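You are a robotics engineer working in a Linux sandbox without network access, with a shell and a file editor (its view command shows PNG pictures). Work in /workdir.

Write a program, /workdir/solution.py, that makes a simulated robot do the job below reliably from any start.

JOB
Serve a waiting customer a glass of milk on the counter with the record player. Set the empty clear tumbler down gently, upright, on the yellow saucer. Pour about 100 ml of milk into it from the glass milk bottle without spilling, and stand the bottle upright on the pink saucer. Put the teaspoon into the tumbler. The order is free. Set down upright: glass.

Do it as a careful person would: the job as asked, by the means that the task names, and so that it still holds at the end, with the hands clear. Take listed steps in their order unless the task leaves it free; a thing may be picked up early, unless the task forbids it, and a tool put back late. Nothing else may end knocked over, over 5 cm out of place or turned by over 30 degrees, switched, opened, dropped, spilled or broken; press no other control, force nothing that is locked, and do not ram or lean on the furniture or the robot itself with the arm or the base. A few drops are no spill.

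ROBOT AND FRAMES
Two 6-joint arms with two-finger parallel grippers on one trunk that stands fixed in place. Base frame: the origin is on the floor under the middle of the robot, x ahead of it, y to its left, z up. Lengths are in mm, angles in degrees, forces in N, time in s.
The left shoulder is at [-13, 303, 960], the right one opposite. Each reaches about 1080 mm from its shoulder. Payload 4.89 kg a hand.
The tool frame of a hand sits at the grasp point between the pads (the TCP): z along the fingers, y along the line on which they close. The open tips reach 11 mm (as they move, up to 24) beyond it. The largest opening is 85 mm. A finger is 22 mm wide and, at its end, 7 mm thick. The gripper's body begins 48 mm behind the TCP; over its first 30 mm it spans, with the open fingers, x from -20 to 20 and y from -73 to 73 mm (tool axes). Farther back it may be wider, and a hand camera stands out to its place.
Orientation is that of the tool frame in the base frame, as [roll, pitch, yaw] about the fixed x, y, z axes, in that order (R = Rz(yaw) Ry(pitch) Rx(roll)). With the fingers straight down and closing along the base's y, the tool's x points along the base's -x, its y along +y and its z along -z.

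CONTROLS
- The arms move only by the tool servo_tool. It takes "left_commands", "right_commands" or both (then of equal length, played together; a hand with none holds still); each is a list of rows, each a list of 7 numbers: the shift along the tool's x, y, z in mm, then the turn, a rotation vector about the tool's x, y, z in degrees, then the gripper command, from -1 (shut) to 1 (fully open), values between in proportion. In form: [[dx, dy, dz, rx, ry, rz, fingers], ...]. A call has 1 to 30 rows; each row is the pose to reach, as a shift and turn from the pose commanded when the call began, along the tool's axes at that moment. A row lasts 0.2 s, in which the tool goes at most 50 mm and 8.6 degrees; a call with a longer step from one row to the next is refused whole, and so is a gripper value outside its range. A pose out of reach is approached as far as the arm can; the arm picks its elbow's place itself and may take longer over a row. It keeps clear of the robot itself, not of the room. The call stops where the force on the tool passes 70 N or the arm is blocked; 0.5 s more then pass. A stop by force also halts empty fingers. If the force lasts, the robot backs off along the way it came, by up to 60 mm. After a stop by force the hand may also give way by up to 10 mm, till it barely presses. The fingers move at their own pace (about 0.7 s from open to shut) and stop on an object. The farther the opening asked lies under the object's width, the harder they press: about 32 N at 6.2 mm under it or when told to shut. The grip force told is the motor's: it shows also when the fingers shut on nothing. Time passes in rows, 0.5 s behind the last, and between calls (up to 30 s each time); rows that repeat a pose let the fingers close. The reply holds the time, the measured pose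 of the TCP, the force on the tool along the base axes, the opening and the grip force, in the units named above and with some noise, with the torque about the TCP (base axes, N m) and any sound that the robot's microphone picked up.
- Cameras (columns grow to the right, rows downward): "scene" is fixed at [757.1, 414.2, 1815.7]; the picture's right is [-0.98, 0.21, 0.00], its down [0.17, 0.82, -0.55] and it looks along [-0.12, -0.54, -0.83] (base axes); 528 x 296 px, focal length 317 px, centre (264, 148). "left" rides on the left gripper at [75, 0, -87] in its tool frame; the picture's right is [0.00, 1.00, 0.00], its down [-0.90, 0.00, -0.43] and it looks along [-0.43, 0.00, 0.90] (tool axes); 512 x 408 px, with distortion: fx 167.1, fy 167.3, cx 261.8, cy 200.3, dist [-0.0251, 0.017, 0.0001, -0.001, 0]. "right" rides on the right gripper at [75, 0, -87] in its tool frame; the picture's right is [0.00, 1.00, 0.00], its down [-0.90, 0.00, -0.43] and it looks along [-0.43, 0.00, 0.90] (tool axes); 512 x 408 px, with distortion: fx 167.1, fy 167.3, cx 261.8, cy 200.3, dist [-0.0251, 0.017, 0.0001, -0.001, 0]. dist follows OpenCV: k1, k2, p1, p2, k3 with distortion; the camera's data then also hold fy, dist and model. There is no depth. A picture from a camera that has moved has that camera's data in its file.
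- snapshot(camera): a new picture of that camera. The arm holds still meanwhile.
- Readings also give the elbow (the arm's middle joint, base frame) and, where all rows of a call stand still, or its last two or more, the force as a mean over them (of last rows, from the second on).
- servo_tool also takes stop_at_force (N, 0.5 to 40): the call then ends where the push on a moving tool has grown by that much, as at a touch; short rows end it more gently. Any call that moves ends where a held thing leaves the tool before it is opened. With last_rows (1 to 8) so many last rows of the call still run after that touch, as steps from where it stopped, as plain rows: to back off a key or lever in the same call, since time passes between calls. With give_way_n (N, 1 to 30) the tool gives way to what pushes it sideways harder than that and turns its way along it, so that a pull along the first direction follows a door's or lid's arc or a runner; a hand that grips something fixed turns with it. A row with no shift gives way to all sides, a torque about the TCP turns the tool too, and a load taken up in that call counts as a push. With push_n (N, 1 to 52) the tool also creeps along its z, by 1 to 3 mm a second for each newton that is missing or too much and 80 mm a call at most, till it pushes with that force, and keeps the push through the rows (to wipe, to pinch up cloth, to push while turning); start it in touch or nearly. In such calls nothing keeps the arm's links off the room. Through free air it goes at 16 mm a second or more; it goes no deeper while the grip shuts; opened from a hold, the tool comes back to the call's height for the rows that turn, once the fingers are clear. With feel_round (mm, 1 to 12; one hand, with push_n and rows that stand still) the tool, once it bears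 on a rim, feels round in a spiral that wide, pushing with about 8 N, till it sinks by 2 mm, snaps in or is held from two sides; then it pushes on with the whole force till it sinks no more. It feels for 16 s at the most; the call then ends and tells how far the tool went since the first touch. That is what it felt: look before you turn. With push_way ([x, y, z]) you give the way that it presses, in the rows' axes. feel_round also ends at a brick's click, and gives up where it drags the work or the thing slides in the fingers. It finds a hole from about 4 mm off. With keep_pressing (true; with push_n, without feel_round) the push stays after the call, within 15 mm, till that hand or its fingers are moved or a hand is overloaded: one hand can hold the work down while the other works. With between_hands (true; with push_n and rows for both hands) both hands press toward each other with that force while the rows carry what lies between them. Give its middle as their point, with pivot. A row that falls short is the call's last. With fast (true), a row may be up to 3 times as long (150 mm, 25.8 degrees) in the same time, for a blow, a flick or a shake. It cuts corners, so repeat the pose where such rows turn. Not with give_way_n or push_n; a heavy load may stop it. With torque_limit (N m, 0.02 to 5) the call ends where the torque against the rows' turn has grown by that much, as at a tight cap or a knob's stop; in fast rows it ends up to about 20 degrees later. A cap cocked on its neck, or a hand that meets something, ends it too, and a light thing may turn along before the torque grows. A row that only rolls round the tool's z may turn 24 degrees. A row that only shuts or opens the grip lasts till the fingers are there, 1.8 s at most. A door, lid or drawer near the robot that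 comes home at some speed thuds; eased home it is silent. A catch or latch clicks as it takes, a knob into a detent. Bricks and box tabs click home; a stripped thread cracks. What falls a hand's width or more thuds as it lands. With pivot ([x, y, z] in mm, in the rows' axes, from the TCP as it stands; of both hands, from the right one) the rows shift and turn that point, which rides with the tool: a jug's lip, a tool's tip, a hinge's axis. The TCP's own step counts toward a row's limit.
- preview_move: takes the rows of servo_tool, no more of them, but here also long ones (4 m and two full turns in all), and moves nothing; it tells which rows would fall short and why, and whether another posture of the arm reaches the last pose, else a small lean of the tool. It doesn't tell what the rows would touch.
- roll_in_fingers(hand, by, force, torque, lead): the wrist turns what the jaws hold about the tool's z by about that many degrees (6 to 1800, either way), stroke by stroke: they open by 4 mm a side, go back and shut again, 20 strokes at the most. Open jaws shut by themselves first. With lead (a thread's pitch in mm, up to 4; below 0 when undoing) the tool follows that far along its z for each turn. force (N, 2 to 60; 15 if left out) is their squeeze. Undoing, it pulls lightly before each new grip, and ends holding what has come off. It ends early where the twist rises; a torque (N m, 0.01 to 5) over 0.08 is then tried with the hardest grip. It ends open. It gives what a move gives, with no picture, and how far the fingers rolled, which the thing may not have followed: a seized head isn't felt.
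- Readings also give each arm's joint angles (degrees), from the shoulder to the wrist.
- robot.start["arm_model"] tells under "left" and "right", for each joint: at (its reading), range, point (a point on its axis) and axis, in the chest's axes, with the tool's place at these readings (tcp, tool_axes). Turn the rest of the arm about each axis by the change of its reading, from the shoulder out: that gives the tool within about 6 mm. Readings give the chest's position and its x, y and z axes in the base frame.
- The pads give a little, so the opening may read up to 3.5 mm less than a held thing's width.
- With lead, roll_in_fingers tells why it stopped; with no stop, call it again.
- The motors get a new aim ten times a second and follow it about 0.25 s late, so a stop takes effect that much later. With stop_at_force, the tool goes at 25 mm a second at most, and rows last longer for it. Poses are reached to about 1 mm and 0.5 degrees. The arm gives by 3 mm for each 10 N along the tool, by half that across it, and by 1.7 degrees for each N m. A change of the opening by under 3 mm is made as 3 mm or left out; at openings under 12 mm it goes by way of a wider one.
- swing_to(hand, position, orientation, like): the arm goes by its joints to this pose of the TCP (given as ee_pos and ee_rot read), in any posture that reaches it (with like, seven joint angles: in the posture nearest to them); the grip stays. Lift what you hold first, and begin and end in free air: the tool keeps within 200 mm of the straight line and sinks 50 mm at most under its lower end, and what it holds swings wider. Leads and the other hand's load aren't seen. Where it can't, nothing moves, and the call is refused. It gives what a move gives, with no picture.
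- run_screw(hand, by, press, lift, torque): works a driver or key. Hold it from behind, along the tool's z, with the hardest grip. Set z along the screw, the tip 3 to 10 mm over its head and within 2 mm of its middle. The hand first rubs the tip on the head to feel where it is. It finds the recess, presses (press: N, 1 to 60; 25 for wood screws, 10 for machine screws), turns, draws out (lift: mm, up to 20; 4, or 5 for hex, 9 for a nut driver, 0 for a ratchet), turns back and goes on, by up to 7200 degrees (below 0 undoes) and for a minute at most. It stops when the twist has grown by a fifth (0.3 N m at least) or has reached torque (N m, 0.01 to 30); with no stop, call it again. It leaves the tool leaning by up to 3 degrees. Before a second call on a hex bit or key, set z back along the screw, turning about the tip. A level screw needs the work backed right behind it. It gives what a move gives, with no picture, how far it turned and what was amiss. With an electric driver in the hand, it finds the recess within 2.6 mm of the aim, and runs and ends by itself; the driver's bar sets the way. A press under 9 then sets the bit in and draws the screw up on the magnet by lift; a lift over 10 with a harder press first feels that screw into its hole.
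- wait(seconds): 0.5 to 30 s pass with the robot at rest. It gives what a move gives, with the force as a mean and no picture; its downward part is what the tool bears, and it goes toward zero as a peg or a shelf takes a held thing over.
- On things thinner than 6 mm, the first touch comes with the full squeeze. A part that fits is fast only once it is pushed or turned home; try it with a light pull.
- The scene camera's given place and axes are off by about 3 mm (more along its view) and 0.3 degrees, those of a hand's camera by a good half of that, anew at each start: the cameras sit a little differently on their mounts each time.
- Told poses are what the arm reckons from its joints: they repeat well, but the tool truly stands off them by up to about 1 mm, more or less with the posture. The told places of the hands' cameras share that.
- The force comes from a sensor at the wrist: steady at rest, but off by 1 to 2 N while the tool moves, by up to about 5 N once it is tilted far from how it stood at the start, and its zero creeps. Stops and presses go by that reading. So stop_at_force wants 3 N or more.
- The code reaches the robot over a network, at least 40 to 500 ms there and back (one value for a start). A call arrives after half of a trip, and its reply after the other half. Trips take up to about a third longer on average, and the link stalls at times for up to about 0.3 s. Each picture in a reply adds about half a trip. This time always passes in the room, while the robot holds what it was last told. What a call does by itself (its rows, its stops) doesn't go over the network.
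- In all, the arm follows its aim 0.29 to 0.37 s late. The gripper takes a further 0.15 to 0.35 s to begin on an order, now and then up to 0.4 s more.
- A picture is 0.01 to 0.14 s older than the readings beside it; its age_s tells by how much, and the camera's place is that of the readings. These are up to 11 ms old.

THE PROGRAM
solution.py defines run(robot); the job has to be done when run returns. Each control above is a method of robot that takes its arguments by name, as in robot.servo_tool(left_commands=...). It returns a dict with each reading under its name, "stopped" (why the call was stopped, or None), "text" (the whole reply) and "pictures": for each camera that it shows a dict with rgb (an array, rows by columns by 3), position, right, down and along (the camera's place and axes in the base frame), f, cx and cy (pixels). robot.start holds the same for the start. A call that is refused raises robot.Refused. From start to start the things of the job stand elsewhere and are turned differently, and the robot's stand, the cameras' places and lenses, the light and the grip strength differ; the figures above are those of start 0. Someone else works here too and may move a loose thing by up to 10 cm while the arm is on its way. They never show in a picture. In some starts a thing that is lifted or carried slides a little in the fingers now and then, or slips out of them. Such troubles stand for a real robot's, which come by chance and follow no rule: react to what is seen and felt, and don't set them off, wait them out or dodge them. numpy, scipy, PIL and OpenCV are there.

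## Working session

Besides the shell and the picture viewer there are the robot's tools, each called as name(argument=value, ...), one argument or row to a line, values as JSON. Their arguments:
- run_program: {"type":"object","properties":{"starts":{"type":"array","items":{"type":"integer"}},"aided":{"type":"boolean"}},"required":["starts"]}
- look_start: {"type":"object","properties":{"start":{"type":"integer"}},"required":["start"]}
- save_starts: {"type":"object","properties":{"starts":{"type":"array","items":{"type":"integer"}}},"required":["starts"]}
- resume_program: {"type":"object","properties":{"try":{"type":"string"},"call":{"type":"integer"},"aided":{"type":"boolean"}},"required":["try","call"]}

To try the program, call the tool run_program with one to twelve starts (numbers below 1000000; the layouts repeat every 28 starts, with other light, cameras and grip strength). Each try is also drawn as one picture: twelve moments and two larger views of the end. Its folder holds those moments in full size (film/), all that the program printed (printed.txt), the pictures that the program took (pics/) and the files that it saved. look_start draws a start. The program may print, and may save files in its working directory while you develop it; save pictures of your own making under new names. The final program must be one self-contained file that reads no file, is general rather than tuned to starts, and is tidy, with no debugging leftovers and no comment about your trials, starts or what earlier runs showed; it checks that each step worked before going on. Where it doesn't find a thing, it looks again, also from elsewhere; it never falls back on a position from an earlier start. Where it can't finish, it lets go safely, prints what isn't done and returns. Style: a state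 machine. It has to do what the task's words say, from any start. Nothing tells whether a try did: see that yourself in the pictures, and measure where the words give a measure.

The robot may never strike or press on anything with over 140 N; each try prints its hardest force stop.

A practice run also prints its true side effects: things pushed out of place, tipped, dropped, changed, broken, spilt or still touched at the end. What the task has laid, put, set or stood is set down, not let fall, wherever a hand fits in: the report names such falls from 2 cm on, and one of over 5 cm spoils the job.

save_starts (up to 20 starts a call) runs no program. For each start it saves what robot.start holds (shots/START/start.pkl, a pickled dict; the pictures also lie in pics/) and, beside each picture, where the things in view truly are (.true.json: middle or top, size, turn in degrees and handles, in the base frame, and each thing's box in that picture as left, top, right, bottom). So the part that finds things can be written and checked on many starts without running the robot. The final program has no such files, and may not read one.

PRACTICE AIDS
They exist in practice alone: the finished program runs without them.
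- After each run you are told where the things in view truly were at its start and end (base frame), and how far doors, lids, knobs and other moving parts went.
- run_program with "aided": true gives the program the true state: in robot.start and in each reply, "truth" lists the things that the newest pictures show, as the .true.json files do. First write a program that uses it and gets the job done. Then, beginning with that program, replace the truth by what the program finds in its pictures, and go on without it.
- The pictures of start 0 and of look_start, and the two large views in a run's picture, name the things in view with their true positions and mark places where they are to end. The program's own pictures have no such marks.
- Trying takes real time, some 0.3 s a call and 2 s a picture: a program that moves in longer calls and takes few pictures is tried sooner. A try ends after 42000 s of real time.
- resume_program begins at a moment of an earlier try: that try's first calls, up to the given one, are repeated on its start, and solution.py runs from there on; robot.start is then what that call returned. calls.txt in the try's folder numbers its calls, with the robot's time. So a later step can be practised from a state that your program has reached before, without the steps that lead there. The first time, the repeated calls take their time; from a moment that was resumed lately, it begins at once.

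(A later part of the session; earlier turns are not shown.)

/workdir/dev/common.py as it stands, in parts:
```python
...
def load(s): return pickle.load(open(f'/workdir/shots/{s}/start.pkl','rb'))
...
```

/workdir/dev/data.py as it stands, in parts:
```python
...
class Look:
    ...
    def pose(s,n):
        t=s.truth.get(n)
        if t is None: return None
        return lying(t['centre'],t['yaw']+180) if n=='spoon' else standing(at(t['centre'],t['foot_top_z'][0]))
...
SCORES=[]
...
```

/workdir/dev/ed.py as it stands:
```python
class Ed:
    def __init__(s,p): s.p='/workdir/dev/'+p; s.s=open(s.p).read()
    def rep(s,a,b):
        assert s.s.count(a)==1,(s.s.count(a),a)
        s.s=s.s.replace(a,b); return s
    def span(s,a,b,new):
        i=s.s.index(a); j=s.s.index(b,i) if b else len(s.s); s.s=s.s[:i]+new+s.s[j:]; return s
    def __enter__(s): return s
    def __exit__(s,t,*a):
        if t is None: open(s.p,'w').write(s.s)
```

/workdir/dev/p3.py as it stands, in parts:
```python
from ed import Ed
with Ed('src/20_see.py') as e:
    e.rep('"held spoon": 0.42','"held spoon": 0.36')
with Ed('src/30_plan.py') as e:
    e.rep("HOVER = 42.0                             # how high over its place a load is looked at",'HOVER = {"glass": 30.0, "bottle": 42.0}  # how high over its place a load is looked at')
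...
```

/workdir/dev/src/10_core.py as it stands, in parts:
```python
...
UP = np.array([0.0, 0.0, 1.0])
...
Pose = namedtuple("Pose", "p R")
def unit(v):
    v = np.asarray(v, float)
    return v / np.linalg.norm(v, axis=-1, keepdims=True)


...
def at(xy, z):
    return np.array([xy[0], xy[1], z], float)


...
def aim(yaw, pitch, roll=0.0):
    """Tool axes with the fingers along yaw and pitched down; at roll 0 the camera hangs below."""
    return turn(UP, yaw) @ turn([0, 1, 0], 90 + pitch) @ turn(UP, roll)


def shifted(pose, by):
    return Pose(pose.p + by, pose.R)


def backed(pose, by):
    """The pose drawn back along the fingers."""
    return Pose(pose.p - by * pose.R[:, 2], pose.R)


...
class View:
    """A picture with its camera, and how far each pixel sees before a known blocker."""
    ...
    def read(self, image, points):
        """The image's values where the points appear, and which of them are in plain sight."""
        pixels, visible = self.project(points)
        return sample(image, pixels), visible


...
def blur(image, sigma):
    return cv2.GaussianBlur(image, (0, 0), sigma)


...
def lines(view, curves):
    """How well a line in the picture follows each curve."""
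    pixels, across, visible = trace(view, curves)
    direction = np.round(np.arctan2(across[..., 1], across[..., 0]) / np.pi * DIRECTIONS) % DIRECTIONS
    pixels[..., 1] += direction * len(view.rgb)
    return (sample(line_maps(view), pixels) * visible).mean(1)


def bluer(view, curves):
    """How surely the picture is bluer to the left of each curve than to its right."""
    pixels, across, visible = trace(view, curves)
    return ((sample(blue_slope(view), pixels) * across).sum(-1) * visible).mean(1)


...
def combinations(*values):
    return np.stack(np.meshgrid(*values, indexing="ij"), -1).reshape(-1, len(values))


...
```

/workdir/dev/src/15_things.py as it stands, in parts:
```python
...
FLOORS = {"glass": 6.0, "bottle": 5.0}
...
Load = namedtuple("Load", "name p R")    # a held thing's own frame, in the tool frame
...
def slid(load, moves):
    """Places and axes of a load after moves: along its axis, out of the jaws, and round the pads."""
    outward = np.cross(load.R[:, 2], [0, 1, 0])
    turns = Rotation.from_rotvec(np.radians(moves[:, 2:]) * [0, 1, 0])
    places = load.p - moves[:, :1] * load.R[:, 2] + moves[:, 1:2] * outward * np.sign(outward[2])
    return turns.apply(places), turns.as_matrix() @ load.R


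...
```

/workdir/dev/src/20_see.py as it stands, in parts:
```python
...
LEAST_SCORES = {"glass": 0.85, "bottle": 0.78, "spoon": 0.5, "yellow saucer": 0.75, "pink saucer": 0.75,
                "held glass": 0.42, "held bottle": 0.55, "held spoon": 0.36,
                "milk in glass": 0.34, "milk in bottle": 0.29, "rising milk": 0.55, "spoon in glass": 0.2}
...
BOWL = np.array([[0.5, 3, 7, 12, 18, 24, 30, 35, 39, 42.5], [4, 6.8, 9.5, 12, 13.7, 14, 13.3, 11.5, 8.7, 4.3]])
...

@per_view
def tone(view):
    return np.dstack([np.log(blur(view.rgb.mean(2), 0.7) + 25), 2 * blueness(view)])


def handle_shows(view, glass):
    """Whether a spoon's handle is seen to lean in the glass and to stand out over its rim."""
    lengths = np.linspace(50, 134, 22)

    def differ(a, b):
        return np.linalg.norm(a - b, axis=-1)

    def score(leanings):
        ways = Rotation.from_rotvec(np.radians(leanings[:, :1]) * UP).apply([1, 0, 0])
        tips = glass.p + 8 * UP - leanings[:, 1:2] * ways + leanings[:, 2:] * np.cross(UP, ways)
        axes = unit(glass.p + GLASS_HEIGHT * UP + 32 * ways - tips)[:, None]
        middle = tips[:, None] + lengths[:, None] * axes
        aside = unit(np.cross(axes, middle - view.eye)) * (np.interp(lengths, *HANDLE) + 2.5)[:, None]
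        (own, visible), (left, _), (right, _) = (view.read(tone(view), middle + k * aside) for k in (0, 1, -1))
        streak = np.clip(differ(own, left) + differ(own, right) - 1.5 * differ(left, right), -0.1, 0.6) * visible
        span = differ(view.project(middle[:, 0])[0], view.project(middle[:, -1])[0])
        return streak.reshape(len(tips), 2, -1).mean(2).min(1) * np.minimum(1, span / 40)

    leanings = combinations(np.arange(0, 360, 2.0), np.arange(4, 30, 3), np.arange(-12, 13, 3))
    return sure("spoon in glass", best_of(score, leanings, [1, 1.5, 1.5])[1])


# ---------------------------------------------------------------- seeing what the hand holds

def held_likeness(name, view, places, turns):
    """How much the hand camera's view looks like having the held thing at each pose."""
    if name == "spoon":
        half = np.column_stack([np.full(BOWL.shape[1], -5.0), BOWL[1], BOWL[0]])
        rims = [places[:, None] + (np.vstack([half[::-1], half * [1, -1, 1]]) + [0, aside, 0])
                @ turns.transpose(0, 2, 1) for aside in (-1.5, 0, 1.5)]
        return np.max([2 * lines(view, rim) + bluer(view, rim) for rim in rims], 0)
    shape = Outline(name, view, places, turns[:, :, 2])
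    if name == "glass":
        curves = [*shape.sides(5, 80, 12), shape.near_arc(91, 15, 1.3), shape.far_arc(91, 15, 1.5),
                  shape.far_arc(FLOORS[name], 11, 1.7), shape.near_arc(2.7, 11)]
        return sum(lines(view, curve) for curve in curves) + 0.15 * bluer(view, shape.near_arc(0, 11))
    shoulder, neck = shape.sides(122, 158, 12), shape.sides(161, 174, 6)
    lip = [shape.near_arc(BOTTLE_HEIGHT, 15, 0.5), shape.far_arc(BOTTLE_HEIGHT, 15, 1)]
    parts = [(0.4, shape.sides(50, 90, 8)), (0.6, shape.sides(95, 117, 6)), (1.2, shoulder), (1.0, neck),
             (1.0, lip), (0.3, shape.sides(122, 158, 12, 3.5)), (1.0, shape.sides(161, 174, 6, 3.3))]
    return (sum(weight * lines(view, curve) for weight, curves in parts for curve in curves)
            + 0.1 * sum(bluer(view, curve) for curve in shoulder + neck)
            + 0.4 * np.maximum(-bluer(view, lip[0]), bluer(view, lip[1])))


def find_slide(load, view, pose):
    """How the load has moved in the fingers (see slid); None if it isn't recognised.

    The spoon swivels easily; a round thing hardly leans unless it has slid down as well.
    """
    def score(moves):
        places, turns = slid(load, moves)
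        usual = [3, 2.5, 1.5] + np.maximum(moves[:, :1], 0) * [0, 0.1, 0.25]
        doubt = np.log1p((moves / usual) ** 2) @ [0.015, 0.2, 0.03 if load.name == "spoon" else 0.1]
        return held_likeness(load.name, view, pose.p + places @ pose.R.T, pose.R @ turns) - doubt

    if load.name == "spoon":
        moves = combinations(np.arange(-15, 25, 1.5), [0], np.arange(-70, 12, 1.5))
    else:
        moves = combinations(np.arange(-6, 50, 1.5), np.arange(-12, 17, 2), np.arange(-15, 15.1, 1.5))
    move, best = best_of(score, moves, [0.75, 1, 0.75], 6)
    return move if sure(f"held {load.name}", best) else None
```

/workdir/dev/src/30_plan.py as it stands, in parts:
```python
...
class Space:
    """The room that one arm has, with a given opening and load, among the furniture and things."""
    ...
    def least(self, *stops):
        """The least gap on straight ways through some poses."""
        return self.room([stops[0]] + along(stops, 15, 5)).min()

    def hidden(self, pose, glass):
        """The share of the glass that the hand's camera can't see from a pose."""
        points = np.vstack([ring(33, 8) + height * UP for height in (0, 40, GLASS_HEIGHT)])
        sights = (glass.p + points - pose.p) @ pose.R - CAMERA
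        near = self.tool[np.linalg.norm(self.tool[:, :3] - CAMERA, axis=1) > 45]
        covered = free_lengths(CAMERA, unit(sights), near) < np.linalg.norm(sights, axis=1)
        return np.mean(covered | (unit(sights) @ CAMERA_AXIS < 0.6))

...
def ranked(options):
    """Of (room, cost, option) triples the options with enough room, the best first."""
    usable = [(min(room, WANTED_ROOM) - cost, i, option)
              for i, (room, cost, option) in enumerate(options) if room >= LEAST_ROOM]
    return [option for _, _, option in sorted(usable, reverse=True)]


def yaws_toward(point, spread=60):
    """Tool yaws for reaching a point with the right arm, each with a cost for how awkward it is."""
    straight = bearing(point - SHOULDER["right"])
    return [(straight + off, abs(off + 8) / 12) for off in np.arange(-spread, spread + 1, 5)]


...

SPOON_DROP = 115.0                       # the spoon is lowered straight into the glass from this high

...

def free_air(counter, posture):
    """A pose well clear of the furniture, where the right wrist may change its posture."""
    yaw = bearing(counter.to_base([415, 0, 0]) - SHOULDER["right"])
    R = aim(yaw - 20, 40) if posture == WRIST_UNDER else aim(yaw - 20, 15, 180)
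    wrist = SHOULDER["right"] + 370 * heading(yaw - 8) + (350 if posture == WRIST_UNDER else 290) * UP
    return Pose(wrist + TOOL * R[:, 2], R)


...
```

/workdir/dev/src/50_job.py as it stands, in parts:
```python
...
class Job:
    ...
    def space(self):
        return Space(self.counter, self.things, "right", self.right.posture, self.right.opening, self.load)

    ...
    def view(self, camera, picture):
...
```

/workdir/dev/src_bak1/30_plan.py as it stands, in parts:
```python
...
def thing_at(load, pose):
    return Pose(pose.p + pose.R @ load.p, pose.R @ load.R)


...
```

View /workdir/dev/a.png

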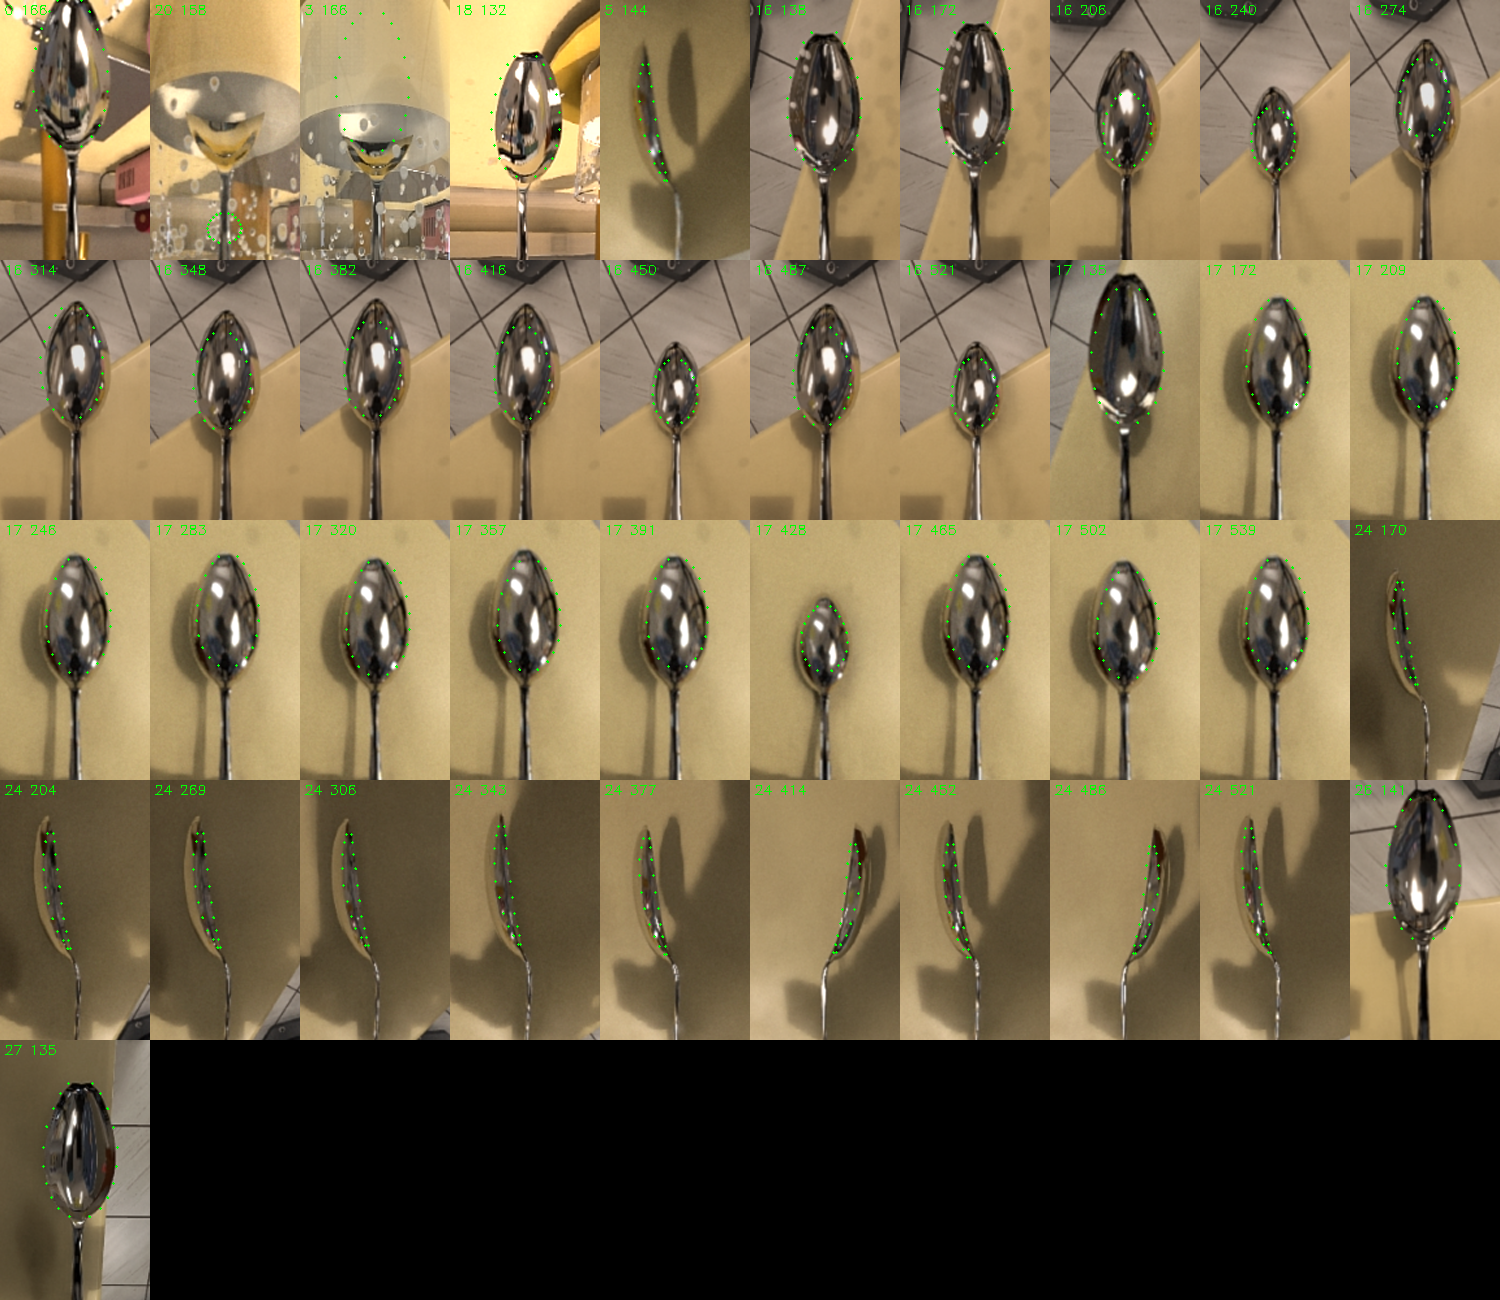

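```bash
cd /workdir/dev; export OMP_NUM_THREADS=1 OPENBLAS_NUM_THREADS=1; cat > t_sp3.py <<'E'
from data import *
np.set_printoptions(precision=1,suppress=True,linewidth=200)
D=[d for d in pickle.load(open('held_spoon.pkl','rb')) if d['w']>1 and (d['run'],d['i']) not in (('008_20',158),('008_3',166))]
S=BOWL[0]
def outlines(edge,grow=0):
    s=(S-21.5)*(1+grow/21.5)+21.5
    if not edge: return [np.column_stack([np.full(20,-5.0),np.r_[BOWL[1][::-1]+grow,-BOWL[1]-grow],np.r_[s[::-1],s]])]
    hollow=np.interp(S,[0,30,43],[9.5,6,3])-grow; back=np.interp(S,[0,8,20,33,43],[11.5,14,13.5,10,4])+grow
    return [np.column_stack([np.full(20,-2.),np.r_[a[::-1],b],np.r_[s[::-1],s]]) for a,b in ((back,hollow),(-hollow,-back))]
moves=combinations(np.arange(-15,30,1.5),[0],np.arange(-70,12,1.5))
out=[]
for d in D:
    v=View(d['pic'],d['blk'])
    g=np.linalg.norm(np.dstack(np.gradient(np.log(blur(v.rgb.mean(2),0.8)+25))),axis=-1); E=blur(g/(g+0.04),1.2).astype(np.float32)
    P=Pose(*d['P']); load=Load(*d['base']); e=d['w']<6
    places,turns=slid(load,moves); cen=places+70*turns[:,:,2]; places=P.p+places@P.R.T; turns=P.R@turns
    R=lambda g:[places[:,None]+(o+[0,a,0])@turns.transpose(0,2,1) for o in outlines(e,g) for a in (-1.5,0,1.5)]
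    T=dict(l=[lines(v,r) for r in R(0)],b=[bluer(v,r) for r in R(0)])
    for g_ in (-2,2.5,4): T[g_]=[v.read(E,r)[0].mean(1) for r in R(g_)]
    out.append(({k:np.array(x,np.float32) for k,x in T.items()},(cen-d['c']).astype(np.float32),{k:d[k] for k in ('run','i','w','tilt','c')}))
pickle.dump((moves,out),open('sp_terms.pkl','wb'))
E
python t_sp3.py
cat > t_sp4.py <<'E'
import pickle,numpy as np,itertools
np.set_printoptions(precision=1,suppress=True,linewidth=200)
moves,out=pickle.load(open('sp_terms.pkl','rb'))
def ev(wl,wb,wi,wo,g,ps,pw,show=False):
    doubt=np.log1p((moves/[3,2.5,1.5])**2)@[ps,0,pw]; res=[]
    for T,err,d in out:
        sc=(wl*T['l']+wb*T['b']+wi*T[-2]-wo*T[g]).max(0)-doubt
        k=sc.argmax(); far=np.abs(err[:,2]-err[k,2])>9
        res.append((abs(err[k,2]),abs(err[k,0]),sc[k],sc[k]-sc[far].max()))
        if show: print(d['run'],d['i'],d['w'],d['tilt'],moves[k],err[k],'%.2f %.2f'%res[-1][2:])
    return np.array(res)
if __name__=='__main__':
    rows=[]
    for p in itertools.product([2],[.5,1],[0,.5,1],[0,.5,1,1.5],[2.5,4],[.015,.04,.07],[.015,.03]):
        r=ev(*p); rows.append((np.sqrt((r[:,0]**2).mean()),r[:,0].max(),r[:,1].max(),r[:,2].min(),r[:,3].min(),np.median(r[:,3]),p))
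    for r in sorted(rows)[:25]: print(['%.2f'%x for x in r[:6]],r[6])
E
python t_sp4.py
```

```text
['3.13', '6.78', '8.00', '0.18', '0.02', '0.39'] (2, 0.5, 1, 1.5, 2.5, 0.07, 0.015)
['3.17', '7.19', '8.00', '0.32', '0.02', '0.33'] (2, 0.5, 1, 1, 2.5, 0.07, 0.015)
['3.29', '8.77', '8.17', '0.40', '0.03', '0.31'] (2, 0.5, 1, 0.5, 2.5, 0.07, 0.03)
['3.40', '8.77', '3.80', '0.34', '0.01', '0.32'] (2, 0.5, 1, 1, 2.5, 0.04, 0.015)
['3.40', '12.86', '8.00', '0.14', '0.04', '0.45'] (2, 0.5, 1, 1.5, 2.5, 0.07, 0.03)
['3.48', '12.86', '7.28', '0.26', '0.02', '0.39'] (2, 0.5, 1, 1, 2.5, 0.07, 0.03)
['3.51', '8.77', '9.75', '0.47', '0.05', '0.27'] (2, 0.5, 1, 0.5, 2.5, 0.07, 0.015)
['3.63', '9.63', '3.94', '0.41', '0.02', '0.31'] (2, 0.5, 1, 0.5, 2.5, 0.04, 0.03)
['3.66', '14.92', '9.86', '0.27', '0.01', '0.35'] (2, 0.5, 1, 1, 2.5, 0.04, 0.03)
['3.68', '12.86', '9.75', '0.17', '0.03', '0.25'] (2, 0.5, 0.5, 0.5, 2.5, 0.07, 0.015)
['3.71', '8.77', '8.10', '0.31', '0.03', '0.38'] (2, 0.5, 1, 1, 4, 0.07, 0.03)
['3.74', '8.77', '8.10', '0.19', '0.01', '0.41'] (2, 0.5, 1, 1.5, 4, 0.07, 0.03)
['3.76', '9.63', '8.17', '0.49', '0.02', '0.26'] (2, 0.5, 1, 0.5, 2.5, 0.04, 0.015)
['3.79', '14.73', '8.00', '0.02', '0.00', '0.30'] (2, 0.5, 0.5, 1, 2.5, 0.07, 0.015)
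['3.80', '9.63', '9.75', '0.57', '0.03', '0.24'] (2, 0.5, 1, 0, 2.5, 0.07, 0.03)
['3.80', '9.63', '9.75', '0.57', '0.03', '0.24'] (2, 0.5, 1, 0, 4, 0.07, 0.03)
['3.87', '14.69', '9.86', '0.21', '0.02', '0.35'] (2, 0.5, 1, 1.5, 2.5, 0.04, 0.015)
['3.88', '9.63', '8.17', '0.43', '0.03', '0.31'] (2, 0.5, 1, 0.5, 4, 0.07, 0.03)
['3.98', '9.63', '8.17', '0.51', '0.05', '0.27'] (2, 0.5, 1, 0.5, 4, 0.07, 0.015)
['4.01', '9.79', '8.10', '0.39', '0.05', '0.33'] (2, 0.5, 1, 1, 4, 0.07, 0.015)
['4.07', '14.92', '9.86', '0.26', '0.00', '0.32'] (2, 0.5, 1, 1.5, 2.5, 0.015, 0.015)
['4.07', '16.24', '13.34', '0.28', '0.01', '0.22'] (2, 0.5, 0.5, 0, 2.5, 0.07, 0.03)
['4.07', '16.24', '13.34', '0.28', '0.01', '0.22'] (2, 0.5, 0.5, 0, 4, 0.07, 0.03)
['4.13', '12.86', '9.75', '0.17', '0.02', '0.25'] (2, 0.5, 0.5, 0.5, 2.5, 0.04, 0.015)
['4.14', '10.65', '8.10', '0.26', '0.05', '0.37'] (2, 0.5, 1, 1.5, 4, 0.07, 0.015)
```

```bash
cd /workdir/dev; export OMP_NUM_THREADS=1 OPENBLAS_NUM_THREADS=1; cat > t_sp5.py <<'E'
from t_sp4 import *
rows=[]
for p in itertools.product([0,1,2],[0,.5],[1,1.5,2],[1,1.5,2],[2.5],[.04,.07],[.015]):
    r=ev(*p); rows.append((np.sqrt((r[:,0]**2).mean()),r[:,0].max(),r[:,1].max(),r[:,2].min(),r[:,3].min(),np.median(r[:,3]),p))
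for r in sorted(rows)[:16]: print(['%.2f'%x for x in r[:6]],r[6])
ev(2,.5,1.5,1.5,2.5,.06,.015,True)
E
python t_sp5.py
```

```text
['2.98', '7.16', '6.55', '0.64', '0.02', '0.37'] (2, 0, 1.5, 1, 2.5, 0.07, 0.015)
['3.00', '8.39', '5.49', '0.95', '0.06', '0.32'] (2, 0, 2, 1, 2.5, 0.04, 0.015)
['3.00', '8.39', '6.55', '0.29', '0.04', '0.28'] (1, 0, 1, 1, 2.5, 0.04, 0.015)
['3.01', '7.08', '6.55', '0.27', '0.04', '0.27'] (1, 0, 1, 1, 2.5, 0.07, 0.015)
['3.01', '8.39', '5.87', '0.65', '0.05', '0.33'] (2, 0, 1.5, 1, 2.5, 0.04, 0.015)
['3.03', '8.39', '5.87', '0.59', '0.07', '0.28'] (1, 0, 1.5, 1, 2.5, 0.04, 0.015)
['3.03', '7.14', '5.13', '0.90', '0.02', '0.27'] (1, 0, 2, 1, 2.5, 0.04, 0.015)
['3.04', '7.14', '5.87', '0.93', '0.07', '0.36'] (2, 0, 2, 1, 2.5, 0.07, 0.015)
['3.04', '8.39', '6.55', '0.24', '0.08', '0.42'] (1, 0, 1.5, 2, 2.5, 0.07, 0.015)
['3.04', '8.39', '6.55', '0.47', '0.06', '0.42'] (2, 0, 1.5, 1.5, 2.5, 0.07, 0.015)
['3.05', '7.14', '5.87', '0.87', '0.06', '0.31'] (1, 0, 2, 1, 2.5, 0.07, 0.015)
['3.05', '7.14', '6.55', '0.72', '0.08', '0.40'] (1, 0, 2, 1.5, 2.5, 0.07, 0.015)
['3.05', '8.39', '6.55', '-0.08', '0.04', '0.33'] (1, 0, 1, 2, 2.5, 0.07, 0.015)
['3.06', '8.39', '6.55', '0.12', '0.08', '0.31'] (1, 0, 1, 1.5, 2.5, 0.07, 0.015)
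['3.08', '8.39', '6.55', '0.36', '0.05', '0.33'] (2, 0, 1, 1, 2.5, 0.04, 0.015)
['3.08', '8.39', '6.55', '0.32', '0.07', '0.48'] (2, 0, 1.5, 2, 2.5, 0.07, 0.015)
007_0 161 8.4 3 [-1.5  0.   2. ] [-1.1 -0.2  0.9] 0.97 0.59
007_0 166 8.4 69 [-1.5  0.   2. ] [-0.1  0.1  0.9] 0.71 0.16
008_14 150 9.3 0 [-1.5  0.   2. ] [-0.7  0.6 -0.6] 1.02 0.41
008_14 154 9.3 70 [-1.5  0.   0.5] [-1.4 -0.2  1. ] 0.71 0.30
008_2 163 8.8 0 [-3.   0.   3.5] [-1.4  0.3 -1.8] 1.10 0.64
008_2 167 8.3 69 [-3.   0.   3.5] [-0.5 -0.4 -1.6] 0.83 0.45
008_20 150 9.4 1 [-1.5  0.   0.5] [-1.8 -0.1  0.7] 1.01 0.53
008_20 154 9.4 70 [-1.5  0.   2. ] [-0.9  0.1 -1. ] 0.69 0.36
008_3 158 9.2 0 [0.  0.  0.5] [-0.   0.5  0.1] 0.99 0.57
008_3 162 8.8 70 [-1.5  0.   0.5] [-2.2  0.1  0.3] 0.80 0.45
010_10 102 8.8 1 [-1.5  0.   2. ] [-0.7  0.2 -0.3] 0.90 0.40
010_10 106 8.8 67 [0. 0. 2.] [ 0.8 -0.8  0.7] 1.00 0.59
010_18 128 8.8 14 [-4.5  0.   2. ] [-1.   0.5 -0.4] 0.70 0.22
010_18 132 8.8 71 [-3.   0.   0.5] [ 0.7 -0.7  0.3] 0.77 0.40
010_22 168 8.8 10 [-7.5  0.   0.5] [-0.8 -0.6  0.6] 0.80 0.43
010_22 172 8.8 71 [-9.   0.   0.5] [-3.4 -1.2  0.6] 1.00 0.61
010_5 144 3.0 92 [-1.5  0.   0.5] [3.4 2.6 6.1] 0.79 0.11
010_6 98 8.6 0 [-3.  0.  2.] [-1.1 -0.8 -0.8] 0.96 0.46
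010_6 102 8.3 68 [-3.  0.  2.] [-1.2 -0.3  0.6] 0.86 0.47
010_7 102 9.2 0 [1.5 0.  3.5] [-1.9  0.9 -1.8] 1.06 0.60
010_7 106 9.2 70 [1.5 0.  3.5] [-3.   0.7 -1.4] 1.22 0.77
010_9 98 8.8 0 [-1.5  0.   0.5] [-1.2  0.5  0.2] 0.95 0.50
010_9 102 8.8 70 [-3.  0.  2.] [-0.2  0.6 -1.4] 1.25 0.65
012_13 135 8.9 2 [-1.5  0.   0.5] [-2.6  0.6  0.4] 1.00 0.55
012_13 139 8.9 70 [-1.5  0.   0.5] [-0.9  1.5  0.2] 1.09 0.56
012_15 135 9.2 1 [-1.5  0.   0.5] [-1.1 -0.6  1.1] 0.95 0.57
012_15 139 9.2 70 [-1.5  0.   0.5] [-0.4 -0.1  0.3] 0.95 0.59
012_16 138 9.2 1 [0. 0. 2.] [-1.  -0.3  0.2] 0.95 0.64
012_16 172 9.2 0 [1.5 0.  2. ] [-2.   0.2 -0.9] 1.01 0.71
012_16 206 8.7 176 [ 0.   0.  -2.5] [-1.6 -1.4  4. ] 0.72 0.22
012_16 240 9.2 163 [  6.   0. -19.] [-0.3 -0.3 -1.7] 0.54 0.10
012_16 274 8.7 176 [ 1.5  0.  -4. ] [-1.9 -1.   6. ] 0.67 0.32
012_16 314 8.7 175 [ 0.   0.  -2.5] [-2.7 -1.2  4.5] 0.69 0.33
012_16 348 8.7 175 [-1.5  0.  -2.5] [-2.5 -1.1  4.9] 0.73 0.35
012_16 382 8.7 176 [ 0.   0.  -2.5] [-3.9 -0.6  4.9] 0.66 0.32
012_16 416 8.7 175 [ 0.  0. -4.] [-3.5 -1.6  5.8] 0.68 0.31
012_16 450 9.2 164 [ -1.5   0.  -14.5] [-8.  -1.4 -6.5] 0.51 0.03
012_16 487 8.7 175 [ 1.5  0.  -2.5] [-1.1 -1.4  4.2] 0.67 0.30
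012_16 521 9.2 166 [  4.5   0.  -17.5] [-3.1 -0.9 -0.4] 0.53 0.03
012_17 135 9.3 1 [0. 0. 2.] [-2.2 -0.1 -0.7] 0.93 0.42
012_17 172 9.0 176 [ 0.  0. -4.] [-2.  -0.3  4.3] 0.87 0.47
012_17 209 9.0 176 [ 0.  0. -4.] [-2.4  0.3  4.8] 0.83 0.38
012_17 246 9.0 176 [ 0.  0. -4.] [-2.9  0.6  5.1] 0.85 0.42
012_17 283 9.0 176 [ 1.5  0.  -5.5] [-1.3  0.6  6.2] 0.84 0.44
012_17 320 9.0 176 [-1.5  0.  -2.5] [-2.2  0.3  3.3] 0.85 0.38
012_17 357 9.0 177 [ 1.5  0.  -4. ] [-2.5  0.8  5.4] 0.89 0.47
012_17 391 9.0 176 [ 0.  0. -4.] [-2.6  0.6  5.4] 0.85 0.40
012_17 428 9.3 169 [-3.   0.  -8.5] [-4.9  0.1 -9.6] 0.54 0.19
012_17 465 9.0 176 [ 0.   0.  -2.5] [-2.6  0.3  3.8] 0.85 0.46
012_17 502 9.0 176 [ 1.5  0.  -5.5] [-0.2  0.6  6. ] 0.89 0.48
012_17 539 9.0 177 [-1.5  0.  -2.5] [-2.6  0.6  3.6] 0.86 0.41
012_19 141 9.2 1 [-1.5  0.   3.5] [-1.3  0.2 -1.7] 1.07 0.65
012_19 145 8.8 70 [-1.5  0.   2. ] [-3.3  0.4  0.5] 0.98 0.54
012_20 144 9.4 1 [0.  0.  0.5] [-1.2 -0.1  1.1] 1.05 0.53
012_20 148 9.4 70 [0.  0.  0.5] [-0.2  0.1  0.1] 0.96 0.47
012_21 139 9.2 1 [0. 0. 2.] [-1.  -0.6 -0.2] 1.07 0.41
012_21 143 9.2 70 [1.5 0.  0.5] [-0.3 -0.6  0.3] 1.01 0.49
012_23 138 9.2 1 [0.  0.  0.5] [-0.8 -1.4  1. ] 0.96 0.53
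012_23 142 9.2 70 [-1.5  0.   2. ] [-1.7 -0.1 -1. ] 0.89 0.39
012_24 170 2.2 93 [-1.5  0.   0.5] [-0.7  3.  -3.6] 0.71 0.20
012_24 204 3.3 91 [ 0.  0. -1.] [0.5 1.9 4.9] 0.64 0.18
012_24 269 3.3 91 [-1.5  0.  -1. ] [-1.7  2.4  5.5] 0.63 0.18
012_24 306 3.3 92 [3.  0.  0.5] [3.8 2.6 4.4] 0.71 0.24
012_24 343 3.3 92 [-3.  0. -4.] [-4.5  2.2  7.1] 0.70 0.22
012_24 377 3.0 92 [-1.5  0.  -1. ] [-0.1  2.4  4.9] 0.78 0.29
012_24 414 2.2 91 [0.  0.  0.5] [ 0.7 -2.3 -2.3] 0.71 0.26
012_24 452 3.3 90 [0.  0.  3.5] [0.9 1.8 1.3] 0.68 0.25
012_24 486 2.2 90 [-1.5  0.   0.5] [ 0.7 -2.6 -1.3] 0.73 0.29
012_24 521 3.3 91 [-1.5  0.   2. ] [-1.1  2.2  2.4] 0.74 0.33
012_25 139 9.2 0 [0.  0.  0.5] [-0.3  0.6  0.6] 0.96 0.59
012_25 143 9.2 70 [-1.5  0.   2. ] [-1.9 -0.9 -0.2] 0.91 0.45
012_26 141 9.2 0 [3.  0.  3.5] [-1.5  0.7 -2. ] 0.78 0.24
012_26 145 9.2 70 [3. 0. 2.] [-2.7 -0.1 -0.8] 1.13 0.62
012_27 135 8.8 0 [-3.  0.  2.] [-0.3 -0.1 -0. ] 0.98 0.59
012_27 139 8.8 70 [-3.   0.   0.5] [-0.6  0.1  0.2] 1.01 0.51
```

```bash
cd /workdir/dev; export OMP_NUM_THREADS=1 OPENBLAS_NUM_THREADS=1; cp -r src src_bak_0103b; cat > e1.py <<'E'
from ed import Ed
with Ed('src/20_see.py') as e:
    e.rep('''"held spoon": 0.36,''','''"held spoon": 0.35,''')
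    e.rep('''def held_likeness(name, view, places, turns):
    """How much the hand camera's view looks like having the held thing at each pose."""
    if name == "spoon":
        half = np.column_stack([np.full(BOWL.shape[1], -5.0), BOWL[1], BOWL[0]])
        rims = [places[:, None] + (np.vstack([half[::-1], half * [1, -1, 1]]) + [0, aside, 0])
                @ turns.transpose(0, 2, 1) for aside in (-1.5, 0, 1.5)]
        return np.max([2 * lines(view, rim) + bluer(view, rim) for rim in rims], 0)
''','''@per_view
def glitter(view):
    """Near 1 where the brightness changes as quickly as on polished steel, near 0 where it is even."""
    change = np.hypot(*np.gradient(tone(view)[..., 0]))
    return blur(change / (change + 0.045), 1.2)


def bowl_outlines(grown):
    """The spoon's bowl as the hand's camera sees it: face on, or edge on to either side."""
    lengths = BOWL[0] + grown * (BOWL[0] / BOWL[0].mean() - 1)
    hollow = np.interp(BOWL[0], [0, 30, 43], [9.5, 6, 3])
    back = np.interp(BOWL[0], [0, 8, 20, 33, 43], [11.5, 14, 13.5, 10, 4])
    return [np.column_stack([np.full(2 * len(lengths), -5.0), aside + np.r_[left[::-1] + grown, right - grown],
                             np.r_[lengths[::-1], lengths]])
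            for left, right in ((BOWL[1], -BOWL[1]), (back, hollow), (-hollow, -back)) for aside in (-1.5, 0, 1.5)]


def bowl_likeness(view, places, turns):
    """How much the view looks like having the spoon's glittering bowl at each pose."""
    def placed(outline):
        return places[:, None] + outline @ turns.transpose(0, 2, 1)

    def glitters(outline):
        return view.read(glitter(view), placed(outline))[0].mean(1)

    return np.max([2 * lines(view, placed(edge)) + 1.5 * (glitters(inside) - glitters(outside))
                   for edge, inside, outside in zip(*map(bowl_outlines, (0, -2, 2.5)))], 0)


def held_likeness(name, view, places, turns):
    """How much the hand camera's view looks like having the held thing at each pose."""
    if name == "spoon":
        return bowl_likeness(view, places, turns)
''')
    e.rep('''        doubt = np.log1p((moves / usual) ** 2) @ [0.015, 0.2, 0.03 if load.name == "spoon" else 0.1]
''','''        doubt = np.log1p((moves / usual) ** 2) @ weights
''')
    e.rep('''    if load.name == "spoon":
        moves = combinations(np.arange(-15, 25, 1.5), [0], np.arange(-70, 12, 1.5))
    else:
        moves = combinations(np.arange(-6, 50, 1.5), np.arange(-12, 17, 2), np.arange(-15, 15.1, 1.5))
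''','''    if load.name == "spoon":
        weights = [0.045, 0.2, 0.012]
        moves = combinations(np.arange(-15, 30, 1.5), [0], np.arange(-70, 12, 1.5))
    else:
        weights = [0.015, 0.2, 0.1]
        moves = combinations(np.arange(-6, 50, 1.5), np.arange(-12, 17, 2), np.arange(-15, 15.1, 1.5))
''')
E
python e1.py; cat > t_sp6.py <<'E'
from data import *
np.set_printoptions(precision=1,suppress=True,linewidth=200)
for d in pickle.load(open('held_spoon.pkl','rb')):
    v=View(d['pic'],d['blk']); load=Load(*d['base']); t=time.time(); m=find_slide(load,v,Pose(*d['P'])); t=time.time()-t
    if m is None: print(d['run'],d['i'],d['w'],'NONE %.2f'%SCORES[-1]); continue
    p,R=slid(load,m[None]); e=p[0]+70*R[0][:,2]-d['c']
    if d['w']<6 or d['tilt']>100 or SCORES[-1]<.75 or abs(e).max()>3.5: print(d['run'],d['i'],d['w'],d['tilt'],m,'%.2f'%SCORES[-1],'err',e,'%.1fs'%t)
E
python t_sp6.py
```

```text
007_0 166 8.4 69 [-2.8 -0.1  4.4] 0.62 err [-0.7  0.1 -1.4] 0.5s
007_0 171 0.0 NONE 0.24
008_14 154 9.3 70 [-2.2 -0.1  1.5] 0.56 err [-1.8 -0.2  0.2] 0.5s
008_14 158 0.0 NONE 0.19
008_2 167 8.3 69 [-3.2 -0.1  3.2] 0.71 err [-0.8 -0.4 -1.5] 0.5s
008_2 172 0.0 NONE 0.17
008_20 154 9.4 70 [-1.1  0.   1.6] 0.60 err [-0.7  0.1 -0.7] 0.5s
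008_20 158 9.0 NONE 0.27
008_3 162 8.8 70 [-1.9  0.   1.5] 0.65 err [-2.3  0.1 -0.4] 0.5s
008_3 166 8.8 NONE 0.31
010_10 102 8.8 1 [-0.9 -0.1  3.1] 0.72 err [ 0.2  0.2 -1.3] 0.6s
010_18 128 8.8 14 [-4.9 -0.1  2.7] 0.54 err [-1.2  0.5 -1. ] 0.5s
010_18 132 8.8 71 [-4.8  0.  -0.9] 0.66 err [-1.5 -0.7  1.2] 0.5s
010_22 168 8.8 10 [-6.8 -0.1  0.1] 0.61 err [-0.3 -0.6  0.7] 0.5s
010_5 144 3.0 92 [-1.4  0.  -0.7] 0.71 err [3.1 2.6 7. ] 0.5s
010_6 102 8.3 68 [-3.4 -0.2  2.4] 0.73 err [-1.5 -0.3  0.1] 0.5s
012_16 206 8.7 176 [ 1.   0.  -3.9] 0.80 err [-1.  -1.4  5.1] 0.6s
012_16 240 9.2 163 [  9.8   0.  -21.8] 0.65 err [ 1.6 -0.3  1.7] 0.5s
012_16 274 8.7 176 [ 1.5  0.  -3.9] 0.84 err [-1.9 -1.   5.9] 0.6s
012_16 314 8.7 175 [ 1.6  0.  -4.2] 0.82 err [-1.7 -1.2  5.9] 0.5s
012_16 348 8.7 175 [-0.8  0.  -4.1] 0.87 err [-2.3 -1.1  6.1] 0.5s
012_16 382 8.7 176 [ 1.3  0.1 -3.8] 0.79 err [-3.1 -0.6  6.1] 0.6s
012_16 416 8.7 175 [ 1.9  0.  -4.3] 0.81 err [-1.7 -1.6  6.2] 0.6s
012_16 450 9.2 164 [  0.6   0.  -15.8] 0.62 err [-6.7 -1.4 -5.1] 0.5s
012_16 487 8.7 175 [ 0.9  0.1 -5.6] 0.77 err [-2.8 -1.4  6.6] 0.5s
012_16 521 9.2 166 [  0.4   0.  -15. ] 0.65 err [-5.7 -0.9 -3.3] 0.5s
012_17 172 9.0 176 [ 0.2  0.  -3.9] 0.88 err [-1.8 -0.3  4.3] 0.6s
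012_17 209 9.0 176 [ 0.5  0.  -3.3] 0.87 err [-1.7  0.3  4.3] 0.6s
012_17 246 9.0 176 [ 1.   0.1 -4.5] 0.87 err [-2.1  0.6  5.7] 0.6s
012_17 283 9.0 176 [ 0.4  0.  -3.2] 0.86 err [-1.6  0.6  4.4] 0.6s
012_17 320 9.0 176 [-0.2  0.  -3.1] 0.89 err [-1.1  0.3  3.8] 0.6s
012_17 357 9.0 177 [ 1.7  0.1 -3.8] 0.87 err [-2.2  0.8  5.4] 0.6s
012_17 391 9.0 176 [ 0.3  0.  -3. ] 0.89 err [-1.9  0.6  4.7] 0.6s
012_17 428 9.3 169 [ -1.1   0.  -11. ] 0.61 err [-4.2  0.1 -7.6] 0.6s
012_17 465 9.0 176 [ 0.5  0.  -3.8] 0.88 err [-2.6  0.3  4.8] 0.7s
012_17 502 9.0 176 [-0.7  0.1 -3.7] 0.89 err [-1.7  0.6  4.6] 0.6s
012_17 539 9.0 177 [-0.1  0.1 -3.7] 0.90 err [-1.6  0.6  4.7] 0.6s
012_24 170 2.2 93 [-2.3  0.   0. ] 0.65 err [-1.7  3.  -3.2] 0.5s
012_24 204 3.3 91 [-1.1  0.   0.9] 0.53 err [0.1 1.9 3.5] 0.5s
012_24 269 3.3 91 [-2.8 -0.1  3.7] 0.53 err [-1.5  2.4  2. ] 0.5s
012_24 306 3.3 92 [-0.8 -0.1  3.6] 0.58 err [1.  2.6 2. ] 0.5s
012_24 343 3.3 92 [ 0.2 -0.1  1.9] 0.58 err [0.6 2.2 2.7] 0.5s
012_24 377 3.0 92 [-2.1 -0.1  0.2] 0.62 err [-0.3  2.4  3.9] 0.5s
012_24 414 2.2 91 [ 0.   0.1 -1.5] 0.66 err [ 0.1 -2.3 -0.6] 0.5s
012_24 452 3.3 90 [0.2 0.  2.5] 0.62 err [0.7 1.8 2.1] 0.5s
012_24 486 2.2 90 [-0.4  0.  -1.9] 0.66 err [ 1.  -2.6  0.6] 0.5s
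012_24 521 3.3 91 [-0.3 -0.1  2.4] 0.63 err [0.2 2.2 2. ] 0.5s
```

```bash
cd /workdir/runs; grep -n "left the tool" */printed.txt | grep STOP | cut -c1-210; echo; grep -h -B3 -A3 "thud" 0{08,09,10,11}*/printed.txt | cut -c1-200 | head -70
```

```text
010_start22/printed.txt:77:  STOP 132 stopped in row 5 (right hand): the held thing left the tool; the commanded pose is now the measured one ['take', 'take_spoon', 'state']
010_start8/printed.txt:19:  STOP 32 stopped in row 5 (right hand): the held thing left the tool; the commanded pose is now the measured one ['travel', 'carry_over', 'put_on', 'place_glass']
012_start16/printed.txt:120:  STOP 173 stopped in row 8 (right hand): the held thing left the tool; the commanded pose is now the measured one ['rise_and_unwind', 'take_spoon', 'state']
012_start17/printed.txt:101:  STOP 137 stopped in row 15 (right hand): the held thing left the tool; the commanded pose is now the measured one ['travel', 'place_spoon', 'state']
012_start24/printed.txt:149:  STOP 236 stopped in row 4 (right hand): the held thing left the tool; the commanded pose is now the measured one ['take', 'take_spoon', 'state']
```

```bash
cd /workdir/runs; cat 010_start8/printed.txt | cut -c1-220 | head -60; ls 010_start8/film
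```

```text
[0 0 0s] FIND_ROOM
[1 1 0s] SURVEY
    score yellow saucer 2.32  
    score pink saucer 1.8  
    score bottle 0.85  
    score glass 1.84  
    score spoon 0.93  
[17 12 13s]   counter [558.9  71.9   0. ] -0.14 yellow saucer [ 784. -114.  900.] err [-2.1  1.6] | pink saucer [652. 140. 900.] err [-0.5 -1.6] | bottle [1042.    7.  900.] err [1.6 0.8] | glass [ 765. -254.  900.] err 
[17 12 13s] TAKE_GLASS
  MOVED 19 25.6 glass [ 766. -255.  945.] [ 713. -252.  945.] 0 [713.5, -251.8, 1032.2] ['travel', 'line_up', 'take', 'take_glass']
    score glass 1.13  
[21 15 26s]   again off 53.9 glass [ 711. -252.  900.] err [-1.8 -0.1]
    score glass 1.05 0.62 
[25 18 29s]   again off 0.5 glass [ 711. -252.  900.] err [-2.   0.4]
  INHAND 29 38.7 glass [14.9 -0.5 21.4] -0.1 70.7 ['take', 'take_glass', 'state']
    score held glass 0.82  
[31 23 39s]   load glass slide [-0.1  0.6 -1.1] w 70.7 err [ 0.8  0.5 -0. ]
[31 23 39s] PLACE_GLASS
  STOP 32 stopped in row 5 (right hand): the held thing left the tool; the commanded pose is now the measured one ['travel', 'carry_over', 'put_on', 'place_glass']
  INHAND 32 41.6 glass [112.5  20.7  13.3] 85.5 0.0 ['travel', 'carry_over', 'put_on', 'place_glass']
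  MOVED 32 41.6 saucer0 [ 786. -116.  907.] [ 789. -112.  907.] 0 [767.4, -141.5, 1015.3] ['travel', 'carry_over', 'put_on', 'place_glass']
place_glass: a move was stopped: stopped in row 5 (right hand): the held thing left the tool; the commanded pose is now the measured one
[32 24 42s] RECOVER
  MOVED 33 43.2 glass [ 686. -136.  934.] [ 642. -147.  933.] 87 [767.4, -141.5, 1015.2] ['set_opening', 'withdraw', 'recover', 'state']
  MOVED 34 45.3 glass [ 642. -147.  933.] [ 656. -140.  933.] 87 [730.4, -149.5, 1061.7] ['withdraw', 'recover', 'state']
[35 27 47s] SURVEY
    score yellow saucer 2.55  
    score pink saucer 1.79  
    score bottle 0.73  REJECTED
survey: the bottle isn't seen
[51 38 58s] RECOVER
[52 39 64s] SURVEY
    score yellow saucer 2.55  
    score pink saucer 1.8  
    score bottle 1.05  
    score glass 0.68  REJECTED
survey: the glass isn't seen
[68 50 74s] RECOVER
[69 51 81s] SURVEY
    score yellow saucer 2.36  
    score pink saucer 1.79  
    score bottle 0.96  
    score glass 0.61  REJECTED
survey: the glass isn't seen
[85 62 92s] RECOVER
[86 63 100s] SURVEY
    score yellow saucer 2.55  
    score pink saucer 1.79  
    score bottle 0.75  REJECTED
survey: the bottle isn't seen
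[102 74 110s] RECOVER
[103 75 116s] SURVEY
    score yellow saucer 2.54  
    score pink saucer 1.79  
    score bottle 1.04  
    score glass 0.68  REJECTED
survey: the glass isn't seen
[119 86 127s] RECOVER
[120 87 134s] SURVEY
    score yellow saucer 2.37  
00_0s.png
01_14s.png
02_42s.png
03_59s.png
04_75s.png
05_100s.png
06_118s.png
07_143s.png
08_163s.png
09_180s.png
10_217s.png
11_240s.png
```

```bash
cd /workdir/dev; export OMP_NUM_THREADS=1 OPENBLAS_NUM_THREADS=1; cat > e2.py <<'E'
from ed import Ed
with Ed('src/20_see.py') as e:
    e.rep('''"held spoon": 0.35,''','''"held spoon": 0.37,''')
with Ed('src/30_plan.py') as e:
    e.span('SPOON_DROP = 115.0','def free_air','''SPOON_DROP = 115.0                       # the spoon is lowered into the glass from this high


def over_glass(load, glass, goal):
    """The pose from which the spoon is lowered to a goal: its tip is over the middle of the glass."""
    return shifted(goal, at(glass.p - thing_at(load, goal).p, SPOON_DROP))


def spoon_insertions(space, glass):
    """Ranked tool poses that stand the held spoon, leaning a little, on the bottom of the glass."""
    options = []
    empty = Space(space.counter, space.things, "right", space.posture, 30.0)
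    for yaw, awkward in yaws_toward(glass.p):
        for pitch in (20, 25, 30, 45, 60):
            R = aim(yaw, pitch)
            handle = R @ space.load.R[:, 2]
            if handle[2] > np.cos(np.radians(33)):
                goal = Pose(glass.p + at(-30 * handle, FLOORS["glass"]) - R @ space.load.p, R)
                room = empty.least(backed(goal, 60), goal, over_glass(space.load, glass, goal))
                options.append((room + 6, awkward + abs(pitch - 22) / 3, goal))
    return ranked(options)


def spoon_viewpoints(space, glass, goal):
    """Ranked poses short of an insertion, from which the camera sees the glass beside the spoon."""
    forward, over, options = unit(goal.R[:, 2] * [1, 1, 0]), over_glass(space.load, glass, goal), []
    for back, aside, rise in combinations([70, 100, 40], [55, -55, 75, -75], [50, 80, SPOON_DROP]):
        pose = shifted(goal, rise * UP - back * forward + aside * np.cross(UP, forward))
        cost = (rise + abs(back - 70) + abs(aside)) / 12 + 50 * space.hidden(pose, glass)
        options.append((space.least(pose, Pose(at(pose.p, over.p[2]), goal.R), over), cost, pose))
    return ranked(options)


''')
E
cat ed.py
```

```text
class Ed:
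    def __init__(s,p): s.p='/workdir/dev/'+p; s.s=open(s.p).read()
    def rep(s,a,b):
        assert s.s.count(a)==1,(s.s.count(a),a)
        s.s=s.s.replace(a,b); return s
    def span(s,a,b,new):
        i=s.s.index(a); j=s.s.index(b,i) if b else len(s.s); s.s=s.s[:i]+new+s.s[j:]; return s
    def __enter__(s): return s
    def __exit__(s,t,*a):
        if t is None: open(s.p,'w').write(s.s)
```

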